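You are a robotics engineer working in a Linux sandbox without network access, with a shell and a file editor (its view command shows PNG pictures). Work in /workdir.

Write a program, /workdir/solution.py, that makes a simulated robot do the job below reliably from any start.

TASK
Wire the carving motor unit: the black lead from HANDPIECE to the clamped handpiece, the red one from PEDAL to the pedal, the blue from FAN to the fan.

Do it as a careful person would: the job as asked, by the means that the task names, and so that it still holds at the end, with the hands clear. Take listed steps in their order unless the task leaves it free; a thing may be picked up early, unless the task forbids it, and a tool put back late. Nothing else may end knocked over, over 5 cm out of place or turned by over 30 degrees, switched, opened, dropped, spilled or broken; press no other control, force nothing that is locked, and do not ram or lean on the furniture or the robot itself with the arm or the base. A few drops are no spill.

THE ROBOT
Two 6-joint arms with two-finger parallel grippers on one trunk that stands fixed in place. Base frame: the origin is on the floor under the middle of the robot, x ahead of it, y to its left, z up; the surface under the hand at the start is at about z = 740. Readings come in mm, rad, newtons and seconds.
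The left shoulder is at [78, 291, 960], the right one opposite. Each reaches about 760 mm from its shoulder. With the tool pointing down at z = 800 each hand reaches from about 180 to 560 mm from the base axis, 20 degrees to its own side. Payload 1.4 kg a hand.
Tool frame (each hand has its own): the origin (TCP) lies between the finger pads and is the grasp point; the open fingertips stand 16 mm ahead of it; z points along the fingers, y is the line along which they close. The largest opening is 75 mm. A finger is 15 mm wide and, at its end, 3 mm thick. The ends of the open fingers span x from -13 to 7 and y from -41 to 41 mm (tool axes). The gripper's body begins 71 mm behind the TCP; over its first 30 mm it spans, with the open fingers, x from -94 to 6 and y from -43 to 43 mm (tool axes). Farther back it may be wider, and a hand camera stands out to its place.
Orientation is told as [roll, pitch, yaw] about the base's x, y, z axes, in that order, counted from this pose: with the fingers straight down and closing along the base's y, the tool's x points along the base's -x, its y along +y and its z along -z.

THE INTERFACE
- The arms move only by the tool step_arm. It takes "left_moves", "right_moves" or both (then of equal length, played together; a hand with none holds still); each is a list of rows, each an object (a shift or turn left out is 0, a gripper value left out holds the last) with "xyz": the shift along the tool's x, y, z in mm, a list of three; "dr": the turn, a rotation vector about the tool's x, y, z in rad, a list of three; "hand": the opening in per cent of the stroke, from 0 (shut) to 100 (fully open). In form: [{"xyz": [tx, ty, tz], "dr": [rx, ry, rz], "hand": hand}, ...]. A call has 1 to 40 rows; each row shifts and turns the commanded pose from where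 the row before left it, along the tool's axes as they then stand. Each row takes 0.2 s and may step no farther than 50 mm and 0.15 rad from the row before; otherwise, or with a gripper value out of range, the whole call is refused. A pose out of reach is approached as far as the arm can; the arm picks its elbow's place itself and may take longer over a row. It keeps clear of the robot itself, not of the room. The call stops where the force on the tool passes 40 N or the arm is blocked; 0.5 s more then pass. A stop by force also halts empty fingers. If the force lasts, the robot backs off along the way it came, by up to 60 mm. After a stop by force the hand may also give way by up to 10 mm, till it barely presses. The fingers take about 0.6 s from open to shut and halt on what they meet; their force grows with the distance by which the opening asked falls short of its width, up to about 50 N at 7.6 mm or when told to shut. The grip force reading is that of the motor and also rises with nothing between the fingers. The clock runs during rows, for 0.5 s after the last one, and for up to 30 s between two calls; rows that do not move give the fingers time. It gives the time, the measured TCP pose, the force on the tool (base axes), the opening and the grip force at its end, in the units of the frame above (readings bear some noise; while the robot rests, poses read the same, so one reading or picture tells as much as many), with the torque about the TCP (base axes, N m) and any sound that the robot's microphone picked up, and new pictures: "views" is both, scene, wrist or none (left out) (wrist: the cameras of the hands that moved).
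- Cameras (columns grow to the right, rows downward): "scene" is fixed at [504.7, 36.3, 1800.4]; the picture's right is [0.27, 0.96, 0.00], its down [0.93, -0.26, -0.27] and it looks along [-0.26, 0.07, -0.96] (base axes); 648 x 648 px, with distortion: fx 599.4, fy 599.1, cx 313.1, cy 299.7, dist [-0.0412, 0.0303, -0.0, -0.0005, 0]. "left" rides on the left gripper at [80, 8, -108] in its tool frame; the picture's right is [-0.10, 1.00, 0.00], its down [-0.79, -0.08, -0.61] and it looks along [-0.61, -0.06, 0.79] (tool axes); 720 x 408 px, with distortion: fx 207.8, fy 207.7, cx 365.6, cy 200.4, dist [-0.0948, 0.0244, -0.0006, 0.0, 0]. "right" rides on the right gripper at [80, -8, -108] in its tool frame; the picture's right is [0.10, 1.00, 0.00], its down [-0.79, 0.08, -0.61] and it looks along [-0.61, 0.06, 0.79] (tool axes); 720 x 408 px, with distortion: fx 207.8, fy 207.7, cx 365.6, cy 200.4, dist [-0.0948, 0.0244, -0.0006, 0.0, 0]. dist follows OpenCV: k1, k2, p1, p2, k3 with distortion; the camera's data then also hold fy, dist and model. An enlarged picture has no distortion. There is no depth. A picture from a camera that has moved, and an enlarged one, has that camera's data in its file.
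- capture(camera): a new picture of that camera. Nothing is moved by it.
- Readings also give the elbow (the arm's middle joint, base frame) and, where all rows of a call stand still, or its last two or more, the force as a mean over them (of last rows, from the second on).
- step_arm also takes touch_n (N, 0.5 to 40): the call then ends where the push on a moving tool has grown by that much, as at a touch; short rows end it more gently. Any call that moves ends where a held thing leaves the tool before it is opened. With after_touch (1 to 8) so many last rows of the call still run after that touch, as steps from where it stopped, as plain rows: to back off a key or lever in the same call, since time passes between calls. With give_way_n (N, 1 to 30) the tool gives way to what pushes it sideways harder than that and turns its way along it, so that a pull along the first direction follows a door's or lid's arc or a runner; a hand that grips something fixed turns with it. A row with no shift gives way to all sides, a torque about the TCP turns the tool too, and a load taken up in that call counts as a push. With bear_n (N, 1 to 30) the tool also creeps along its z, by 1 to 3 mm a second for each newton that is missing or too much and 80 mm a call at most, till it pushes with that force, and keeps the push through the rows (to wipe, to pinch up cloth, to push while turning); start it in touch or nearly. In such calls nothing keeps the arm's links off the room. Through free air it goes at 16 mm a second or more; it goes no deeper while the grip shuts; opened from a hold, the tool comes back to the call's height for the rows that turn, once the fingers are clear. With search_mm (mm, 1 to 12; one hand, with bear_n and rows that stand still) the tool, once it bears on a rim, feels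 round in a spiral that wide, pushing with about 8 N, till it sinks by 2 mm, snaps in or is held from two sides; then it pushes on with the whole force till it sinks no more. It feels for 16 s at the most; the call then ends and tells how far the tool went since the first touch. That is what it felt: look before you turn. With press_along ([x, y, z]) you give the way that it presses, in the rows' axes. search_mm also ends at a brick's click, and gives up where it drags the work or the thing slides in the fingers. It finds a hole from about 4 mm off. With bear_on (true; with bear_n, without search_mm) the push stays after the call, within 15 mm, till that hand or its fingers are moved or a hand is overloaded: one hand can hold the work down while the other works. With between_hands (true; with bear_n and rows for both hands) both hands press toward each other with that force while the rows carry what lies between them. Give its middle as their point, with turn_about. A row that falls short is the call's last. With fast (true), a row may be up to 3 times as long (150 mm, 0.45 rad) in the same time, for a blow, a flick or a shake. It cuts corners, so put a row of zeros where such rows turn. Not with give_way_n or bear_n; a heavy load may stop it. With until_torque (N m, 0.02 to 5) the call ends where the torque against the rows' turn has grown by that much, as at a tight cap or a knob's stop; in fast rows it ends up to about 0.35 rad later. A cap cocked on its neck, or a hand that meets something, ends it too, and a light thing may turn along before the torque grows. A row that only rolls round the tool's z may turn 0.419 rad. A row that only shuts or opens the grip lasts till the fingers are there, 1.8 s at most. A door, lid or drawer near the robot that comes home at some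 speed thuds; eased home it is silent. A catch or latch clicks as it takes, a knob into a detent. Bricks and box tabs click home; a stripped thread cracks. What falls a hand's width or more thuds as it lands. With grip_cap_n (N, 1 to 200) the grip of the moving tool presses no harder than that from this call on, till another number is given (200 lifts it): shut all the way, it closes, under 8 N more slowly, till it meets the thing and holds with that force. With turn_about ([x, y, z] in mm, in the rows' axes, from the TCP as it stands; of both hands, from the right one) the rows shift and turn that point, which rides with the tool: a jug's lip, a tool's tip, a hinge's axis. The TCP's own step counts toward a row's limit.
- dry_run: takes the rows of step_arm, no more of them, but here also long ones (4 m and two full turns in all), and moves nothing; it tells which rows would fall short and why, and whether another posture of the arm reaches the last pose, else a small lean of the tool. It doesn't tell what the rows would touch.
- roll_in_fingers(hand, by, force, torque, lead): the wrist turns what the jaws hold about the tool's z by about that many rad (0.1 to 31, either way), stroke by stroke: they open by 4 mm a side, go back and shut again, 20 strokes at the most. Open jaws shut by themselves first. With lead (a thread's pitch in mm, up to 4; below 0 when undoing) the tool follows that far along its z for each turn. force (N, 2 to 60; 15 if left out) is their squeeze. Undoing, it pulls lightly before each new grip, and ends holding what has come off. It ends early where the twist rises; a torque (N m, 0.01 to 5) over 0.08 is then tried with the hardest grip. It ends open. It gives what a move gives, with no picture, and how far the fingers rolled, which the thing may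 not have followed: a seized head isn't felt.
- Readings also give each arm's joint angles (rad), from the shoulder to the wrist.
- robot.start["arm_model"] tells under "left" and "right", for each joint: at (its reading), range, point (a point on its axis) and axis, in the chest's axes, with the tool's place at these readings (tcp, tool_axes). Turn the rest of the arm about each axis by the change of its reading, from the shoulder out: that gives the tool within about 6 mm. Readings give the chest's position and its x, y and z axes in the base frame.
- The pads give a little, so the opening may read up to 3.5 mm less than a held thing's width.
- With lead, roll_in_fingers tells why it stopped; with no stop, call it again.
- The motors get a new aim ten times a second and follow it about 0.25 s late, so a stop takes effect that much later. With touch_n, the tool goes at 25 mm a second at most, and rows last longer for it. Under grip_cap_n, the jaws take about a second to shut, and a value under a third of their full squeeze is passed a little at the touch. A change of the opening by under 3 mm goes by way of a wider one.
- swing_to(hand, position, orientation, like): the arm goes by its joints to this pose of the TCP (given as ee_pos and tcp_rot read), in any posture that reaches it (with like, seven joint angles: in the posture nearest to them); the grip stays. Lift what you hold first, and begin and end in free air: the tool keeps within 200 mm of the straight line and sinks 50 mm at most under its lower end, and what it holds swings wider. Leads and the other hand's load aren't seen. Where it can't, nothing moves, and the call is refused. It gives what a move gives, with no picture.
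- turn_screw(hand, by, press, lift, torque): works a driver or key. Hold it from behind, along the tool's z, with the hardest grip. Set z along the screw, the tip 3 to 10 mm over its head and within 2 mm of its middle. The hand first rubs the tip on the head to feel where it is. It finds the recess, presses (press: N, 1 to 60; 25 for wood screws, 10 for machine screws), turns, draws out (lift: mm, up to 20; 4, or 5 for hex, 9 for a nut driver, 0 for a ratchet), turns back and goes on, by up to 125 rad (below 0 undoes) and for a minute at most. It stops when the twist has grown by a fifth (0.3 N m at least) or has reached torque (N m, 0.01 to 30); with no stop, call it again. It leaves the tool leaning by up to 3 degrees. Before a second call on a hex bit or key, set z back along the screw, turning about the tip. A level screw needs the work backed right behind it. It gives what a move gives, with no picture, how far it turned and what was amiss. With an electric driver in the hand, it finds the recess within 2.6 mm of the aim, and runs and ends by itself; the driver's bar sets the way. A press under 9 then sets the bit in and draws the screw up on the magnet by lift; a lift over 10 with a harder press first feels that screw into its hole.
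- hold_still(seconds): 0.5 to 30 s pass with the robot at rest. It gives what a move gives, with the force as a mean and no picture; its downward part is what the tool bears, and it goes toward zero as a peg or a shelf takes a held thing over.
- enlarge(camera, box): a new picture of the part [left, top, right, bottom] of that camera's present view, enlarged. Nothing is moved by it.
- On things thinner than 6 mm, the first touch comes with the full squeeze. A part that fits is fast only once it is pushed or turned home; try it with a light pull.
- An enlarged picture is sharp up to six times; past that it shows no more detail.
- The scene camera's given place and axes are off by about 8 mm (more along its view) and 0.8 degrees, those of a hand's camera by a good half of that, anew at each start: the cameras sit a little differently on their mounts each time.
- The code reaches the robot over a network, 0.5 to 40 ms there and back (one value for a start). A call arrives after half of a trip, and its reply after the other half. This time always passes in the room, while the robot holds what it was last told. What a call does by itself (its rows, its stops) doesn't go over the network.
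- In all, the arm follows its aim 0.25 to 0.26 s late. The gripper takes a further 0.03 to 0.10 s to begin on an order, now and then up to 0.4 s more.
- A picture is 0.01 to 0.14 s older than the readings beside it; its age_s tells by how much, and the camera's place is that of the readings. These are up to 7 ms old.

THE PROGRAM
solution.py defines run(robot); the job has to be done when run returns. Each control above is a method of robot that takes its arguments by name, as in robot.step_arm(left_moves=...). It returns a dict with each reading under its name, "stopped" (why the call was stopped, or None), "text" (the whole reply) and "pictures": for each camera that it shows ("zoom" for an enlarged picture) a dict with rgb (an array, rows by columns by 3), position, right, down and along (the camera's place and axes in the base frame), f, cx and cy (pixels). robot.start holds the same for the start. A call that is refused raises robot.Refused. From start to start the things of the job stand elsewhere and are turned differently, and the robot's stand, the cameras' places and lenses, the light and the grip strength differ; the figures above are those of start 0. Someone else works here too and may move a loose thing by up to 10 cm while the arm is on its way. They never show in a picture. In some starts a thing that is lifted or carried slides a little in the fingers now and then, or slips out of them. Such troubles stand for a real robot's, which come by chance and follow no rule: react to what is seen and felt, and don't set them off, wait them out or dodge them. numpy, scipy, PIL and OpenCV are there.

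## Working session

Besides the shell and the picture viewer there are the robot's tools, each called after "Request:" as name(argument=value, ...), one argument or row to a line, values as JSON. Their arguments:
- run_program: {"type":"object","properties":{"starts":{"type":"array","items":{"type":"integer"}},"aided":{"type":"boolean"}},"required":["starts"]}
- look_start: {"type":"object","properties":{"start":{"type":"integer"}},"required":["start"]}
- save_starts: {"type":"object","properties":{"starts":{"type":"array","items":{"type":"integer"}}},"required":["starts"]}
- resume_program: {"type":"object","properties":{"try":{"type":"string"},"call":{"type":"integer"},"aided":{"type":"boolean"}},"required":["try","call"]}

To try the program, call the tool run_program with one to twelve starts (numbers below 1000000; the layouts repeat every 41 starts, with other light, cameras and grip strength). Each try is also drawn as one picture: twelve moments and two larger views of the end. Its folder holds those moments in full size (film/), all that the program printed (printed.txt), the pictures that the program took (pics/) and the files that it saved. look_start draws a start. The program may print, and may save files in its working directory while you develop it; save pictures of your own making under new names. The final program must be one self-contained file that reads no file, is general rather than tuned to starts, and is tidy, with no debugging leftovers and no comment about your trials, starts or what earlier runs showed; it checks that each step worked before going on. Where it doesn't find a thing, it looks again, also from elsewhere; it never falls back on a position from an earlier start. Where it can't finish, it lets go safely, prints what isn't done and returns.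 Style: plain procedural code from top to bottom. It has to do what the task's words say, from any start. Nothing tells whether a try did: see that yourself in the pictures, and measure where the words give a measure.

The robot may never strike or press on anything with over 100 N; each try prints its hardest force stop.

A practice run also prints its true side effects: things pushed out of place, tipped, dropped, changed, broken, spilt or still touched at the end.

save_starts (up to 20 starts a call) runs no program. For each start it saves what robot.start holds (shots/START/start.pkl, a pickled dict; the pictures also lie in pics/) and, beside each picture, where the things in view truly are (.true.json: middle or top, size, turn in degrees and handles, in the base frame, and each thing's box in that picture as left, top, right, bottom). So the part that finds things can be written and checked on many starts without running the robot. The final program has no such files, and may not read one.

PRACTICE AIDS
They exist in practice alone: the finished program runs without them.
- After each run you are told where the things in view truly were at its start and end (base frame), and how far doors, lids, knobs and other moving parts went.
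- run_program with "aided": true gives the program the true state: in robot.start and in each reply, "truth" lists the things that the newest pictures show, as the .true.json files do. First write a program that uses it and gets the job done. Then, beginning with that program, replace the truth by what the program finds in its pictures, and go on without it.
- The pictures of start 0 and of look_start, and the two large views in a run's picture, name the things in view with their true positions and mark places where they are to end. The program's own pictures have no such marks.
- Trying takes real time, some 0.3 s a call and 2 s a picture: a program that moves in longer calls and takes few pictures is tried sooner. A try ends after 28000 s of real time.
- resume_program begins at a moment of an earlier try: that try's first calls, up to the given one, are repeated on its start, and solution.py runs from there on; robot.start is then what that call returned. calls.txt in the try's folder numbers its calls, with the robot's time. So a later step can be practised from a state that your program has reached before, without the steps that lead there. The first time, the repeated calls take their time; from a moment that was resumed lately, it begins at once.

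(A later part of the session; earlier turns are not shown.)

Request:
run_program(
  starts=[129,97,98,140,142,83,86,128,90,92,94,96],
  aided=true,
)

```text
start 129: the program ran to its end; ended at 604 s after 328 calls; force stops 0; side effects: none; picture: runs/030_start129/film.png
truly, at the start (base frame, mm): red lead middle [390.0, -148.0, 743.0]; red plug middle [363.0, 81.0, 747.0], turned 113.0 degrees; red plug middle [417.0, -376.0, 747.0], turned 129.0 degrees; blue lead middle [345.0, 69.0, 743.0]; blue plug middle [290.0, 292.0, 747.0], turned 70.0 degrees; blue plug middle [413.0, -150.0, 748.0], turned -69.0 degrees; black lead middle [291.0, -137.0, 743.0]; black plug middle [298.0, 92.0, 747.0], turned 91.0 degrees; black plug middle [283.0, -367.0, 747.0], turned 35.0 degrees; gold ball burr middle [325.0, 445.0, 770.0], turned -90.0 degrees; blue taper burr middle [325.0, 485.0, 771.0], turned -90.0 degrees; collet spindle middle [325.0, 525.0, 789.0], turned -90.0 degrees; burr block middle [325.0, 485.0, 750.0], turned -90.0 degrees; ribbed lock ring middle [170.0, 450.0, 755.0], turned -90.0 degrees; nose tip middle [200.0, 525.0, 745.0], turned -90.0 degrees; clamped handpiece middle [504.0, -250.0, 772.0], turned -90.0 degrees
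truly, at the end (base frame, mm): red lead middle [335.0, -257.0, 757.0]; red plug middle [443.0, -118.0, 779.0], turned -89.0 degrees; red plug middle [434.0, -390.0, 763.0], turned -161.0 degrees; blue lead middle [333.0, 117.0, 763.0]; blue plug middle [458.0, 185.0, 771.0], turned 0.0 degrees; blue plug middle [443.0, 37.0, 780.0], turned 69.0 degrees; black lead middle [315.0, -141.0, 761.0]; black plug middle [443.0, -40.0, 779.0], turned -90.0 degrees; black plug middle [409.0, -250.0, 785.0], turned -48.0 degrees; gold ball burr middle [325.0, 445.0, 770.0], turned -90.0 degrees; blue taper burr middle [325.0, 485.0, 771.0], turned -90.0 degrees; collet spindle middle [325.0, 525.0, 789.0], turned -90.0 degrees; burr block middle [325.0, 485.0, 750.0], turned -90.0 degrees; speed pedal middle [517.0, -390.0, 765.0], turned -90.0 degrees; dust fan middle [529.0, 220.0, 837.0], turned -90.0 degrees; clamped handpiece middle [505.0, -250.0, 772.0], turned -90.0 degrees
t=604 maps 8 presses [1, 1, 1, 1, 1, 1]
real 806 s, cpu 28 s, pics 66

start 97: the program ran to its end; ended at 687 s after 373 calls; force stops 0; side effects: none; picture: runs/030_start97/film.png
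truly, at the start (base frame, mm): red lead middle [380.0, -38.0, 743.0]; red plug middle [432.0, 186.0, 747.0], turned 20.0 degrees; red plug middle [348.0, -265.0, 747.0], turned -44.0 degrees; blue lead middle [376.0, 247.0, 744.0]; blue plug middle [348.0, 474.0, 747.0], turned -41.0 degrees; blue plug middle [411.0, 21.0, 748.0], turned -83.0 degrees; black lead middle [351.0, 46.0, 743.0]; black plug middle [422.0, 263.0, 747.0], turned -135.0 degrees; black plug middle [289.0, -173.0, 747.0], turned -86.0 degrees; gold ball burr middle [325.0, 595.0, 770.0], turned -90.0 degrees; blue taper burr middle [325.0, 635.0, 771.0], turned -90.0 degrees; ribbed lock ring middle [170.0, 600.0, 755.0], turned -90.0 degrees; burr block middle [325.0, 635.0, 750.0], turned -90.0 degrees; collet spindle middle [325.0, 675.0, 789.0], turned -90.0 degrees; nose tip middle [200.0, 675.0, 745.0], turned -90.0 degrees; dust fan middle [529.0, 370.0, 837.0], turned -90.0 degrees
truly, at the end (base frame, mm): red lead middle [335.0, -107.0, 758.0]; red plug middle [444.0, 32.0, 780.0], turned -90.0 degrees; red plug middle [433.0, -240.0, 763.0], turned -178.0 degrees; blue lead middle [332.0, 269.0, 762.0]; blue plug middle [458.0, 335.0, 771.0], turned 8.0 degrees; blue plug middle [444.0, 188.0, 778.0], turned -9.0 degrees; black lead middle [315.0, 9.0, 762.0]; black plug middle [444.0, 110.0, 780.0], turned -90.0 degrees; black plug middle [410.0, -100.0, 785.0], turned -32.0 degrees; gold ball burr middle [325.0, 595.0, 770.0], turned -90.0 degrees; dust fan middle [529.0, 370.0, 837.0], turned -90.0 degrees; blue taper burr middle [325.0, 635.0, 771.0], turned -90.0 degrees; ribbed lock ring middle [170.0, 600.0, 755.0], turned -90.0 degrees; pierced panel middle [360.0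, -650.0, 794.0], turned 0.0 degrees; burr block middle [325.0, 635.0, 750.0], turned -90.0 degrees; lantern post middle [243.0, -700.0, 810.0], turned 0.0 degrees
t=687 maps 10 presses [1, 1, 1, 1, 1, 1]
real 962 s, cpu 37 s, pics 79

start 98: the program ran to its end; ended at 653 s after 346 calls; force stops 0; side effects: none; picture: runs/030_start98/film.png
truly, at the start (base frame, mm): red lead middle [430.0, 25.0, 743.0]; red plug middle [477.0, 249.0, 747.0], turned 86.0 degrees; red plug middle [383.0, -200.0, 747.0], turned 80.0 degrees; blue lead middle [423.0, 214.0, 744.0]; blue plug middle [398.0, 442.0, 747.0], turned 82.0 degrees; blue plug middle [473.0, -9.0, 748.0], turned -71.0 degrees; black lead middle [439.0, 132.0, 743.0]; black plug middle [469.0, 359.0, 747.0], turned -80.0 degrees; black plug middle [429.0, -96.0, 747.0], turned -82.0 degrees; ribbed lock ring middle [220.0, 650.0, 755.0], turned -90.0 degrees; lantern post middle [293.0, -650.0, 810.0], turned 0.0 degrees; lantern post middle [247.0, -650.0, 810.0], turned 0.0 degrees; pierced panel middle [410.0, -600.0, 794.0], turned 0.0 degrees; gold ball burr middle [375.0, 645.0, 770.0], turned -90.0 degrees; pierced panel middle [410.0, -630.0, 794.0], turned 0.0 degrees; blue taper burr middle [375.0, 685.0, 771.0], turned -90.0 degrees
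truly, at the end (base frame, mm): red lead middle [385.0, -57.0, 758.0]; red plug middle [494.0, 82.0, 780.0], turned -90.0 degrees; red plug middle [484.0, -191.0, 762.0], turned -150.0 degrees; blue lead middle [383.0, 322.0, 762.0]; blue plug middle [508.0, 384.0, 771.0], turned 0.0 degrees; blue plug middle [493.0, 238.0, 778.0], turned -8.0 degrees; black lead middle [365.0, 59.0, 762.0]; black plug middle [493.0, 160.0, 779.0], turned -90.0 degrees; black plug middle [460.0, -50.0, 785.0], turned -52.0 degrees; lantern post middle [247.0, -650.0, 810.0], turned 0.0 degrees; lantern post middle [293.0, -650.0, 810.0], turned 0.0 degrees; pierced panel middle [410.0, -600.0, 794.0], turned 0.0 degrees; pierced panel middle [410.0, -630.0, 794.0], turned 0.0 degrees; gold ball burr middle [375.0, 645.0, 770.0], turned -90.0 degrees; pierced panel middle [410.0, -660.0, 794.0], turned 0.0 degrees; dust fan middle [579.0, 420.0, 837.0], turned -89.0 degrees
t=653 maps 8 presses [1, 1, 1, 1, 1, 1]
real 881 s, cpu 32 s, pics 71

start 140: the program ran to its end; ended at 580 s after 308 calls; force stops 0; side effects: none; picture: runs/030_start140/film.png
truly, at the start (base frame, mm): red lead middle [327.0, -102.0, 743.0]; red plug middle [376.0, 122.0, 747.0], turned 85.0 degrees; red plug middle [271.0, -325.0, 747.0], turned 77.0 degrees; blue lead middle [301.0, 219.0, 743.0]; blue plug middle [333.0, 447.0, 747.0], turned 77.0 degrees; blue plug middle [266.0, -8.0, 747.0], turned -124.0 degrees; black lead middle [323.0, -31.0, 744.0]; black plug middle [279.0, 195.0, 748.0], turned -79.0 degrees; black plug middle [358.0, -258.0, 747.0], turned -60.0 degrees; carving motor unit middle [471.0, 110.0, 800.0], turned -90.0 degrees; clamped handpiece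 middle [454.0, -100.0, 772.0], turned -90.0 degrees; speed pedal middle [466.0, -240.0, 765.0], turned -90.0 degrees; dust fan middle [479.0, 370.0, 837.0], turned -90.0 degrees
truly, at the end (base frame, mm): red lead middle [285.0, -108.0, 759.0]; red plug middle [394.0, 32.0, 780.0], turned -90.0 degrees; red plug middle [383.0, -241.0, 764.0], turned -39.0 degrees; blue lead middle [282.0, 270.0, 762.0]; blue plug middle [409.0, 334.0, 771.0], turned -5.0 degrees; blue plug middle [393.0, 188.0, 778.0], turned -6.0 degrees; black lead middle [265.0, 3.0, 760.0]; black plug middle [393.0, 110.0, 779.0], turned -90.0 degrees; black plug middle [360.0, -101.0, 784.0], turned 152.0 degrees; dust fan middle [479.0, 370.0, 837.0], turned -90.0 degrees; gold ball burr middle [275.0, 595.0, 770.0], turned -90.0 degrees; pierced panel middle [310.0, -650.0, 794.0], turned 0.0 degrees; blue taper burr middle [275.0, 635.0, 771.0], turned -90.0 degrees; burr block middle [275.0, 635.0, 750.0], turned -90.0 degrees; pierced panel middle [310.0, -680.0, 794.0], turned 0.0 degrees; collet spindle middle [275.0, 675.0, 789.0], turned -90.0 degrees
t=580 maps 8 presses [1, 1, 1, 1, 1, 1]
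real 812 s, cpu 26 s, pics 63

start 142: the program ran to its end; ended at 671 s after 366 calls; force stops 0; side effects: none; picture: runs/030_start142/film.png
truly, at the start (base frame, mm): red lead middle [354.0, 11.0, 744.0]; red plug middle [322.0, 239.0, 747.0], turned -83.0 degrees; red plug middle [372.0, -219.0, 747.0], turned 53.0 degrees; blue lead middle [346.0, 125.0, 743.0]; blue plug middle [387.0, 351.0, 747.0], turned 99.0 degrees; blue plug middle [304.0, -101.0, 747.0], turned -138.0 degrees; black lead middle [275.0, -5.0, 743.0]; black plug middle [290.0, 224.0, 747.0], turned 90.0 degrees; black plug middle [259.0, -234.0, 747.0], turned 59.0 degrees; carving motor unit middle [471.0, 110.0, 800.0], turned -90.0 degrees; clamped handpiece middle [455.0, -100.0, 772.0], turned -90.0 degrees; speed pedal middle [467.0, -240.0, 765.0], turned -90.0 degrees; dust fan middle [479.0, 370.0, 837.0], turned -90.0 degrees
truly, at the end (base frame, mm): red lead middle [285.0, -108.0, 759.0]; red plug middle [393.0, 32.0, 780.0], turned -90.0 degrees; red plug middle [383.0, -241.0, 764.0], turned 3.0 degrees; blue lead middle [282.0, 269.0, 762.0]; blue plug middle [408.0, 335.0, 771.0], turned 3.0 degrees; blue plug middle [393.0, 188.0, 779.0], turned -14.0 degrees; black lead middle [265.0, 15.0, 761.0]; black plug middle [393.0, 110.0, 779.0], turned -29.0 degrees; black plug middle [360.0, -100.0, 784.0], turned -90.0 degrees; dust fan middle [479.0, 370.0, 837.0], turned -90.0 degrees; gold ball burr middle [275.0, 595.0, 770.0], turned -90.0 degrees; blue taper burr middle [275.0, 635.0, 771.0], turned -90.0 degrees; pierced panel middle [310.0, -650.0, 794.0], turned 0.0 degrees; burr block middle [275.0, 635.0, 750.0], turned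 -90.0 degrees; collet spindle middle [275.0, 675.0, 789.0], turned -90.0 degrees; pierced panel middle [310.0, -680.0, 794.0], turned 0.0 degrees
t=670 maps 9 presses [1, 1, 1, 1, 1, 1]
real 882 s, cpu 34 s, pics 72

start 83: the program ran to its end; ended at 631 s after 338 calls; force stops 0; side effects: none; picture: runs/030_start83/film.png
truly, at the start (base frame, mm): red lead middle [409.0, -129.0, 743.0]; red plug middle [429.0, 100.0, 747.0], turned -1.0 degrees; red plug middle [389.0, -358.0, 747.0], turned 16.0 degrees; blue lead middle [359.0, -17.0, 744.0]; blue plug middle [348.0, 211.0, 747.0], turned -39.0 degrees; blue plug middle [361.0, -246.0, 747.0], turned -105.0 degrees; black lead middle [355.0, 42.0, 743.0]; black plug middle [414.0, 263.0, 747.0], turned -90.0 degrees; black plug middle [296.0, -180.0, 747.0], turned -77.0 degrees; gold ball burr middle [325.0, 445.0, 770.0], turned -90.0 degrees; blue taper burr middle [325.0, 485.0, 771.0], turned -90.0 degrees; collet spindle middle [325.0, 525.0, 789.0], turned -90.0 degrees; burr block middle [325.0, 485.0, 750.0], turned -90.0 degrees; ribbed lock ring middle [170.0, 450.0, 755.0], turned -90.0 degrees; nose tip middle [200.0, 525.0, 745.0], turned -90.0 degrees; clamped handpiece middle [504.0, -250.0, 772.0], turned -90.0 degrees
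truly, at the end (base frame, mm): red lead middle [335.0, -259.0, 756.0]; red plug middle [443.0, -118.0, 779.0], turned -90.0 degrees; red plug middle [434.0, -390.0, 762.0], turned 174.0 degrees; blue lead middle [334.0, 113.0, 764.0]; blue plug middle [458.0, 185.0, 771.0], turned -21.0 degrees; blue plug middle [444.0, 38.0, 779.0], turned 29.0 degrees; black lead middle [316.0, -141.0, 757.0]; black plug middle [444.0, -40.0, 779.0], turned -1.0 degrees; black plug middle [410.0, -250.0, 784.0], turned -177.0 degrees; gold ball burr middle [325.0, 445.0, 770.0], turned -90.0 degrees; blue taper burr middle [325.0, 485.0, 771.0], turned -90.0 degrees; collet spindle middle [325.0, 525.0, 789.0], turned -90.0 degrees; burr block middle [325.0, 485.0, 750.0], turned -90.0 degrees; ribbed lock ring middle [170.0, 450.0, 755.0], turned -90.0 degrees; nose tip middle [200.0, 525.0, 745.0], turned -90.0 degrees; speed pedal middle [517.0, -390.0, 765.0], turned -90.0 degrees
t=631 maps 8 presses [1, 1, 1, 1, 1, 1]
real 864 s, cpu 30 s, pics 68

start 86: the program ran to its end; ended at 581 s after 304 calls; force stops 0; side effects: none; picture: runs/030_start86/film.png
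truly, at the start (base frame, mm): red lead middle [384.0, -159.0, 743.0]; red plug middle [386.0, 71.0, 747.0], turned 4.0 degrees; red plug middle [382.0, -388.0, 747.0], turned 21.0 degrees; blue lead middle [463.0, 63.0, 743.0]; blue plug middle [455.0, 292.0, 747.0], turned 105.0 degrees; blue plug middle [471.0, -167.0, 747.0], turned 120.0 degrees; black lead middle [343.0, 42.0, 743.0]; black plug middle [334.0, 272.0, 747.0], turned 95.0 degrees; black plug middle [351.0, -188.0, 747.0], turned 39.0 degrees; clamped handpiece middle [554.0, -250.0, 772.0], turned -90.0 degrees; speed pedal middle [566.0, -390.0, 765.0], turned -90.0 degrees; carving motor unit middle [571.0, -40.0, 800.0], turned -90.0 degrees; dust fan middle [579.0, 220.0, 837.0], turned -90.0 degrees
truly, at the end (base frame, mm): red lead middle [385.0, -258.0, 757.0]; red plug middle [493.0, -118.0, 779.0], turned -90.0 degrees; red plug middle [484.0, -390.0, 762.0], turned 178.0 degrees; blue lead middle [382.0, 118.0, 762.0]; blue plug middle [508.0, 185.0, 771.0], turned -28.0 degrees; blue plug middle [493.0, 38.0, 780.0], turned 20.0 degrees; black lead middle [366.0, -134.0, 764.0]; black plug middle [493.0, -40.0, 779.0], turned -26.0 degrees; black plug middle [460.0, -250.0, 784.0], turned 2.0 degrees; gold ball burr middle [375.0, 445.0, 770.0], turned -90.0 degrees; ribbed lock ring middle [220.0, 450.0, 755.0], turned -90.0 degrees; blue taper burr middle [375.0, 485.0, 771.0], turned -90.0 degrees; collet spindle middle [375.0, 525.0, 789.0], turned -90.0 degrees; nose tip middle [250.0, 525.0, 745.0], turned -90.0 degrees; burr block middle [375.0, 485.0, 750.0], turned -90.0 degrees; speed pedal middle [567.0, -390.0, 765.0], turned -90.0 degrees
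t=581 maps 8 presses [1, 1, 1, 1, 1, 1]
real 762 s, cpu 24 s, pics 62

start 128: the program ran to its end; ended at 610 s after 336 calls; force stops 0; side effects: none; picture: runs/030_start128/film.png
truly, at the start (base frame, mm): red lead middle [378.0, -210.0, 743.0]; red plug middle [297.0, -6.0, 751.0], turned 168.0 degrees; red plug middle [398.0, -437.0, 747.0], turned 16.0 degrees; blue lead middle [340.0, 104.0, 743.0]; blue plug middle [310.0, 332.0, 747.0], turned 152.0 degrees; blue plug middle [360.0, -126.0, 748.0], turned -89.0 degrees; black lead middle [287.0, -55.0, 743.0]; black plug middle [279.0, 175.0, 747.0], turned -160.0 degrees; black plug middle [296.0, -284.0, 747.0], turned 75.0 degrees; carving motor unit middle [521.0, 10.0, 800.0], turned -90.0 degrees; clamped handpiece middle [505.0, -200.0, 772.0], turned -90.0 degrees; speed pedal middle [517.0, -340.0, 765.0], turned -90.0 degrees; dust fan middle [529.0, 270.0, 837.0], turned -90.0 degrees
truly, at the end (base frame, mm): red lead middle [335.0, -207.0, 757.0]; red plug middle [444.0, -68.0, 779.0], turned -90.0 degrees; red plug middle [434.0, -339.0, 762.0], turned 132.0 degrees; blue lead middle [332.0, 168.0, 762.0]; blue plug middle [457.0, 235.0, 771.0], turned -53.0 degrees; blue plug middle [444.0, 89.0, 778.0], turned 11.0 degrees; black lead middle [315.0, -91.0, 761.0]; black plug middle [444.0, 10.0, 780.0], turned -90.0 degrees; black plug middle [411.0, -200.0, 784.0], turned 177.0 degrees; gold ball burr middle [325.0, 495.0, 770.0], turned -90.0 degrees; blue taper burr middle [325.0, 535.0, 771.0], turned -90.0 degrees; collet spindle middle [325.0, 575.0, 789.0], turned -90.0 degrees; burr block middle [325.0, 535.0, 750.0], turned -90.0 degrees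; ribbed lock ring middle [170.0, 500.0, 755.0], turned -90.0 degrees; nose tip middle [200.0, 575.0, 745.0], turned -90.0 degrees; dust fan middle [529.0, 270.0, 837.0], turned -90.0 degrees
t=610 maps 8 presses [1, 1, 1, 1, 2, 1]
real 838 s, cpu 24 s, pics 65

start 90: the program ran to its end; ended at 633 s after 343 calls; force stops 1, the hardest at 40 N; side effects: none; picture: runs/030_start90/film.png
truly, at the start (base frame, mm): red lead middle [387.0, -61.0, 745.0]; red plug middle [411.0, 158.0, 749.0], turned 2.0 degrees; red plug middle [356.0, -282.0, 747.0], turned -168.0 degrees; blue lead middle [393.0, 71.0, 743.0]; blue plug middle [428.0, 294.0, 747.0], turned -102.0 degrees; blue plug middle [384.0, -151.0, 747.0], turned 116.0 degrees; black lead middle [413.0, -43.0, 743.0]; black plug middle [378.0, 181.0, 748.0], turned -77.0 degrees; black plug middle [421.0, -272.0, 747.0], turned 58.0 degrees; clamped handpiece middle [505.0, -200.0, 772.0], turned -90.0 degrees; carving motor unit middle [521.0, 10.0, 800.0], turned -90.0 degrees; speed pedal middle [517.0, -340.0, 765.0], turned -90.0 degrees; dust fan middle [529.0, 270.0, 837.0], turned -90.0 degrees
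truly, at the end (base frame, mm): red lead middle [335.0, -204.0, 758.0]; red plug middle [443.0, -68.0, 780.0], turned 14.0 degrees; red plug middle [434.0, -340.0, 762.0], turned 179.0 degrees; blue lead middle [332.0, 169.0, 762.0]; blue plug middle [458.0, 235.0, 771.0], turned -20.0 degrees; blue plug middle [444.0, 88.0, 780.0], turned 14.0 degrees; black lead middle [315.0, -89.0, 760.0]; black plug middle [443.0, 10.0, 779.0], turned -90.0 degrees; black plug middle [410.0, -199.0, 785.0], turned 70.0 degrees; gold ball burr middle [325.0, 495.0, 770.0], turned -90.0 degrees; blue taper burr middle [325.0, 535.0, 771.0], turned -90.0 degrees; collet spindle middle [325.0, 575.0, 789.0], turned -90.0 degrees; burr block middle [325.0, 535.0, 750.0], turned -90.0 degrees; nose tip middle [200.0, 575.0, 745.0], turned -90.0 degrees; dust fan middle [529.0, 270.0, 837.0], turned -90.0 degrees; speed pedal middle [518.0, -340.0, 765.0], turned -90.0 degrees
t=633 maps 8 presses [1, 1, 1, 1, 1, 1]
real 858 s, cpu 30 s, pics 68

start 92: the program ran to its end; ended at 623 s after 341 calls; force stops 0; side effects: none; picture: runs/030_start92/film.png
truly, at the start (base frame, mm): red lead middle [459.0, -196.0, 743.0]; red plug middle [435.0, 31.0, 747.0], turned 45.0 degrees; red plug middle [477.0, -424.0, 747.0], turned -98.0 degrees; blue lead middle [495.0, 26.0, 743.0]; blue plug middle [493.0, 256.0, 747.0], turned 93.0 degrees; blue plug middle [497.0, -204.0, 747.0], turned -172.0 degrees; black lead middle [429.0, -48.0, 744.0]; black plug middle [391.0, 178.0, 747.0], turned -47.0 degrees; black plug middle [507.0, -262.0, 748.0], turned -62.0 degrees; clamped handpiece middle [604.0, -250.0, 772.0], turned -90.0 degrees; speed pedal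 middle [616.0, -390.0, 765.0], turned -90.0 degrees; carving motor unit middle [621.0, -40.0, 800.0], turned -90.0 degrees; dust fan middle [629.0, 220.0, 837.0], turned -90.0 degrees
truly, at the end (base frame, mm): red lead middle [435.0, -257.0, 758.0]; red plug middle [544.0, -118.0, 780.0], turned -90.0 degrees; red plug middle [534.0, -390.0, 762.0], turned 178.0 degrees; blue lead middle [433.0, 119.0, 764.0]; blue plug middle [558.0, 185.0, 771.0], turned 6.0 degrees; blue plug middle [544.0, 39.0, 781.0], turned 149.0 degrees; black lead middle [416.0, -141.0, 758.0]; black plug middle [544.0, -39.0, 780.0], turned -2.0 degrees; black plug middle [510.0, -250.0, 785.0], turned 179.0 degrees; ribbed lock ring middle [270.0, 450.0, 755.0], turned -90.0 degrees; gold ball burr middle [425.0, 445.0, 770.0], turned -90.0 degrees; nose tip middle [300.0, 525.0, 745.0], turned -90.0 degrees; blue taper burr middle [425.0, 485.0, 771.0], turned -90.0 degrees; drive coupling middle [200.0, 530.0, 750.0], turned -90.0 degrees; collet spindle middle [425.0, 525.0, 789.0], turned -90.0 degrees; burr block middle [425.0, 485.0, 750.0], turned -90.0 degrees
t=623 maps 8 presses [1, 1, 1, 1, 2, 1]
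real 848 s, cpu 28 s, pics 67

start 94: the program ran to its end; ended at 620 s after 328 calls; force stops 0; side effects: none; picture: runs/030_start94/film.png
truly, at the start (base frame, mm): red lead middle [477.0, -36.0, 743.0]; red plug middle [509.0, 192.0, 747.0], turned 60.0 degrees; red plug middle [440.0, -263.0, 747.0], turned -3.0 degrees; blue lead middle [481.0, 251.0, 743.0]; blue plug middle [531.0, 474.0, 747.0], turned 85.0 degrees; blue plug middle [419.0, 29.0, 748.0], turned -107.0 degrees; black lead middle [437.0, 74.0, 743.0]; black plug middle [418.0, 302.0, 747.0], turned -43.0 degrees; black plug middle [468.0, -153.0, 748.0], turned -76.0 degrees; lantern post middle [297.0, -650.0, 810.0], turned 0.0 degrees; lantern post middle [343.0, -650.0, 810.0], turned 0.0 degrees; ribbed lock ring middle [270.0, 650.0, 755.0], turned -90.0 degrees; pierced panel middle [460.0, -600.0, 794.0], turned 0.0 degrees; gold ball burr middle [425.0, 645.0, 770.0], turned -90.0 degrees; pierced panel middle [460.0, -630.0, 794.0], turned 0.0 degrees; blue taper burr middle [425.0, 685.0, 771.0], turned -90.0 degrees
truly, at the end (base frame, mm): red lead middle [435.0, -58.0, 759.0]; red plug middle [544.0, 82.0, 780.0], turned -90.0 degrees; red plug middle [534.0, -191.0, 763.0], turned 176.0 degrees; blue lead middle [433.0, 322.0, 762.0]; blue plug middle [559.0, 385.0, 771.0], turned -31.0 degrees; blue plug middle [543.0, 238.0, 778.0], turned -11.0 degrees; black lead middle [415.0, 53.0, 761.0]; black plug middle [543.0, 160.0, 780.0], turned -90.0 degrees; black plug middle [511.0, -51.0, 785.0], turned 102.0 degrees; lantern post middle [297.0, -650.0, 810.0], turned 0.0 degrees; lantern post middle [343.0, -650.0, 810.0], turned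 0.0 degrees; pierced panel middle [460.0, -600.0, 794.0], turned 0.0 degrees; ribbed lock ring middle [270.0, 650.0, 755.0], turned -90.0 degrees; pierced panel middle [460.0, -630.0, 794.0], turned 0.0 degrees; gold ball burr middle [425.0, 645.0, 770.0], turned -90.0 degrees; pierced panel middle [460.0, -660.0, 794.0], turned 0.0 degrees
t=620 maps 8 presses [1, 1, 1, 1, 1, 1]
real 861 s, cpu 31 s, pics 69

start 96: the program ran to its end; ended at 582 s after 311 calls; force stops 0; side effects: none; picture: runs/030_start96/film.png
truly, at the start (base frame, mm): red lead middle [484.0, 82.0, 743.0]; red plug middle [434.0, 307.0, 747.0], turned 90.0 degrees; red plug middle [512.0, -145.0, 747.0], turned 81.0 degrees; blue lead middle [430.0, 212.0, 744.0]; blue plug middle [380.0, 436.0, 747.0], turned -31.0 degrees; blue plug middle [479.0, -12.0, 747.0], turned -106.0 degrees; black lead middle [405.0, 230.0, 743.0]; black plug middle [418.0, 459.0, 747.0], turned -102.0 degrees; black plug middle [392.0, 1.0, 747.0], turned 30.0 degrees; lantern post middle [297.0, -650.0, 810.0], turned 0.0 degrees; lantern post middle [343.0, -650.0, 810.0], turned 0.0 degrees; pierced panel middle [460.0, -600.0, 794.0], turned 0.0 degrees; pierced panel middle [460.0, -630.0, 794.0], turned 0.0 degrees; pierced panel middle [460.0, -660.0, 794.0], turned 0.0 degrees; post block middle [320.0, -695.0, 752.0], turned -90.0 degrees; lantern post middle [343.0, -740.0, 810.0], turned 0.0 degrees
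truly, at the end (base frame, mm): red lead middle [435.0, -57.0, 758.0]; red plug middle [544.0, 82.0, 779.0], turned -90.0 degrees; red plug middle [534.0, -190.0, 763.0], turned 174.0 degrees; blue lead middle [431.0, 319.0, 761.0]; blue plug middle [558.0, 385.0, 771.0], turned 5.0 degrees; blue plug middle [543.0, 238.0, 778.0], turned -6.0 degrees; black lead middle [415.0, 59.0, 761.0]; black plug middle [543.0, 160.0, 779.0], turned -90.0 degrees; black plug middle [510.0, -50.0, 786.0], turned -41.0 degrees; lantern post middle [297.0, -650.0, 810.0], turned 0.0 degrees; lantern post middle [343.0, -650.0, 810.0], turned 0.0 degrees; pierced panel middle [460.0, -600.0, 794.0], turned 0.0 degrees; ribbed lock ring middle [270.0, 650.0, 755.0], turned -90.0 degrees; pierced panel middle [460.0, -630.0, 794.0], turned 0.0 degrees; gold ball burr middle [425.0, 645.0, 770.0], turned -90.0 degrees; pierced panel middle [460.0, -660.0, 794.0], turned 0.0 degrees
t=582 maps 8 presses [1, 1, 1, 1, 1, 1]
real 823 s, cpu 27 s, pics 65
```

```bash
cd /workdir && ls && wc -l src/*.py && cat build.sh && python chk.py 030
```

```text
aims.py
build.sh
bx.sh
chk.py
e1.py
e2.py
e3.py
ed.py
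exp.py
exp_head.py
exp_head2.py
lib.py
maps.py
mont.py
nud.py
off.py
pics
pv.py
pw.py
runs
shots
solution.py
src
src_016
src_019
start0
t1.py
t10.py
t11.py
t12.py
t13.py
t14.py
t15.py
t16.py
t17.py
t18.py
t19.py
t2.py
t20.py
t21.py
t22.py
t23.py
t24.py
t25.py
t26.py
t27.py
t28.py
t29.py
t3.py
t30.py
t31.py
t32.py
t33.py
t34.py
t4.py
t5.py
t6.py
t7.py
t8.py
t9.py
tmp
tr.sh
trn.sh
  422 src/a_base.py
  117 src/b_calib.py
  117 src/c_sockets.py
  156 src/d_plugs.py
   52 src/dev.py
   32 src/devtrace.py
  184 src/e_plan.py
  238 src/f_handle.py
   20 src/x_collect.py
   10 src/x_exp.py
   36 src/x_resume.py
   22 src/y_setup.py
   55 src/z_main.py
 1461 total
cd /workdir; cat src/[a-w]_*.py src/y_setup.py src/z_main.py > solution.py
if [ "$1" != final ]; then cat src/dev.py >> solution.py; else python - <<'P'
s=open('/workdir/solution.py').read().rstrip()+'\n'; open('/workdir/solution.py','w').write(s)
P
fi
128 5 maps 8 shift 2 miss 0 nopress 1   d61/e74 d67/e74 d67/e74 e88 e88 H[ 14 -36] P[  5 -32] F[0 7]
129 6 maps 8 shift 3 miss 0 nopress 0   d111/e38 d111/e38 d111/e38 e60 e60 H[  3 -30] P[  8 -21] F[-18   6]
140 17 maps 8 shift 1 miss 0 nopress 0   d76/e71 d76/e71 d76/e71 e71 e71 H[ 15 -18] P[ 12 -22] F[-15  -4]
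142 19 maps 9 shift 5 miss 0 nopress 0   d128/e110 d128/e110 d128/e110 e110 e110 e109 h[  2 -17] P[  9 -18] F[-6  5]
83 1 maps 8 shift 4 miss 0 nopress 0   d138/e97 d138/e97 d138/e97 e97 e97 h[-11  -9] P[-18 -35] F[-10  12]
86 4 maps 8 shift 1 miss 0 nopress 0   d83/e156 d83/e156 d83/e156 e156 e156 h[-6 -8] P[  0 -19] F[-14   8]
90 8 maps 8 shift 4 miss 0 nopress 0   d100/e128 d100/e128 d100/e128 e128 e127 H[ -5 -25] P[ -7 -28] F[-21  11]
92 10 maps 8 shift 3 miss 0 nopress 1   d88/e146 d88/e146 d88/e146 e146 e146 h[-4 -7] P[46 -2] F[-15   6]
94 12 maps 8 shift 4 miss 0 nopress 0   d95/e74 d96/e72 d96/e72 e72 e72 H[ 16 -15] P[ 12 -24] F[-22 -14]
96 14 maps 8 shift 2 miss 0 nopress 0   d94/e40 d94/e40 d94/e40 e44 e44 H[ 2 15] P[ 18 -25] F[-10  -3]
97 15 maps 10 shift 7 miss 2 nopress 0   d97/e97 d97/e97 d97/e97 e96 e96 e96 e96 H[-10  31] P[  7 -13] F[-16   0]
98 16 maps 8 shift 5 miss 0 nopress 0   d76/e91 d76/e92 d76/e92 e91 e91 H[-10   1] P[  9 -32] F[-30 -14]
```

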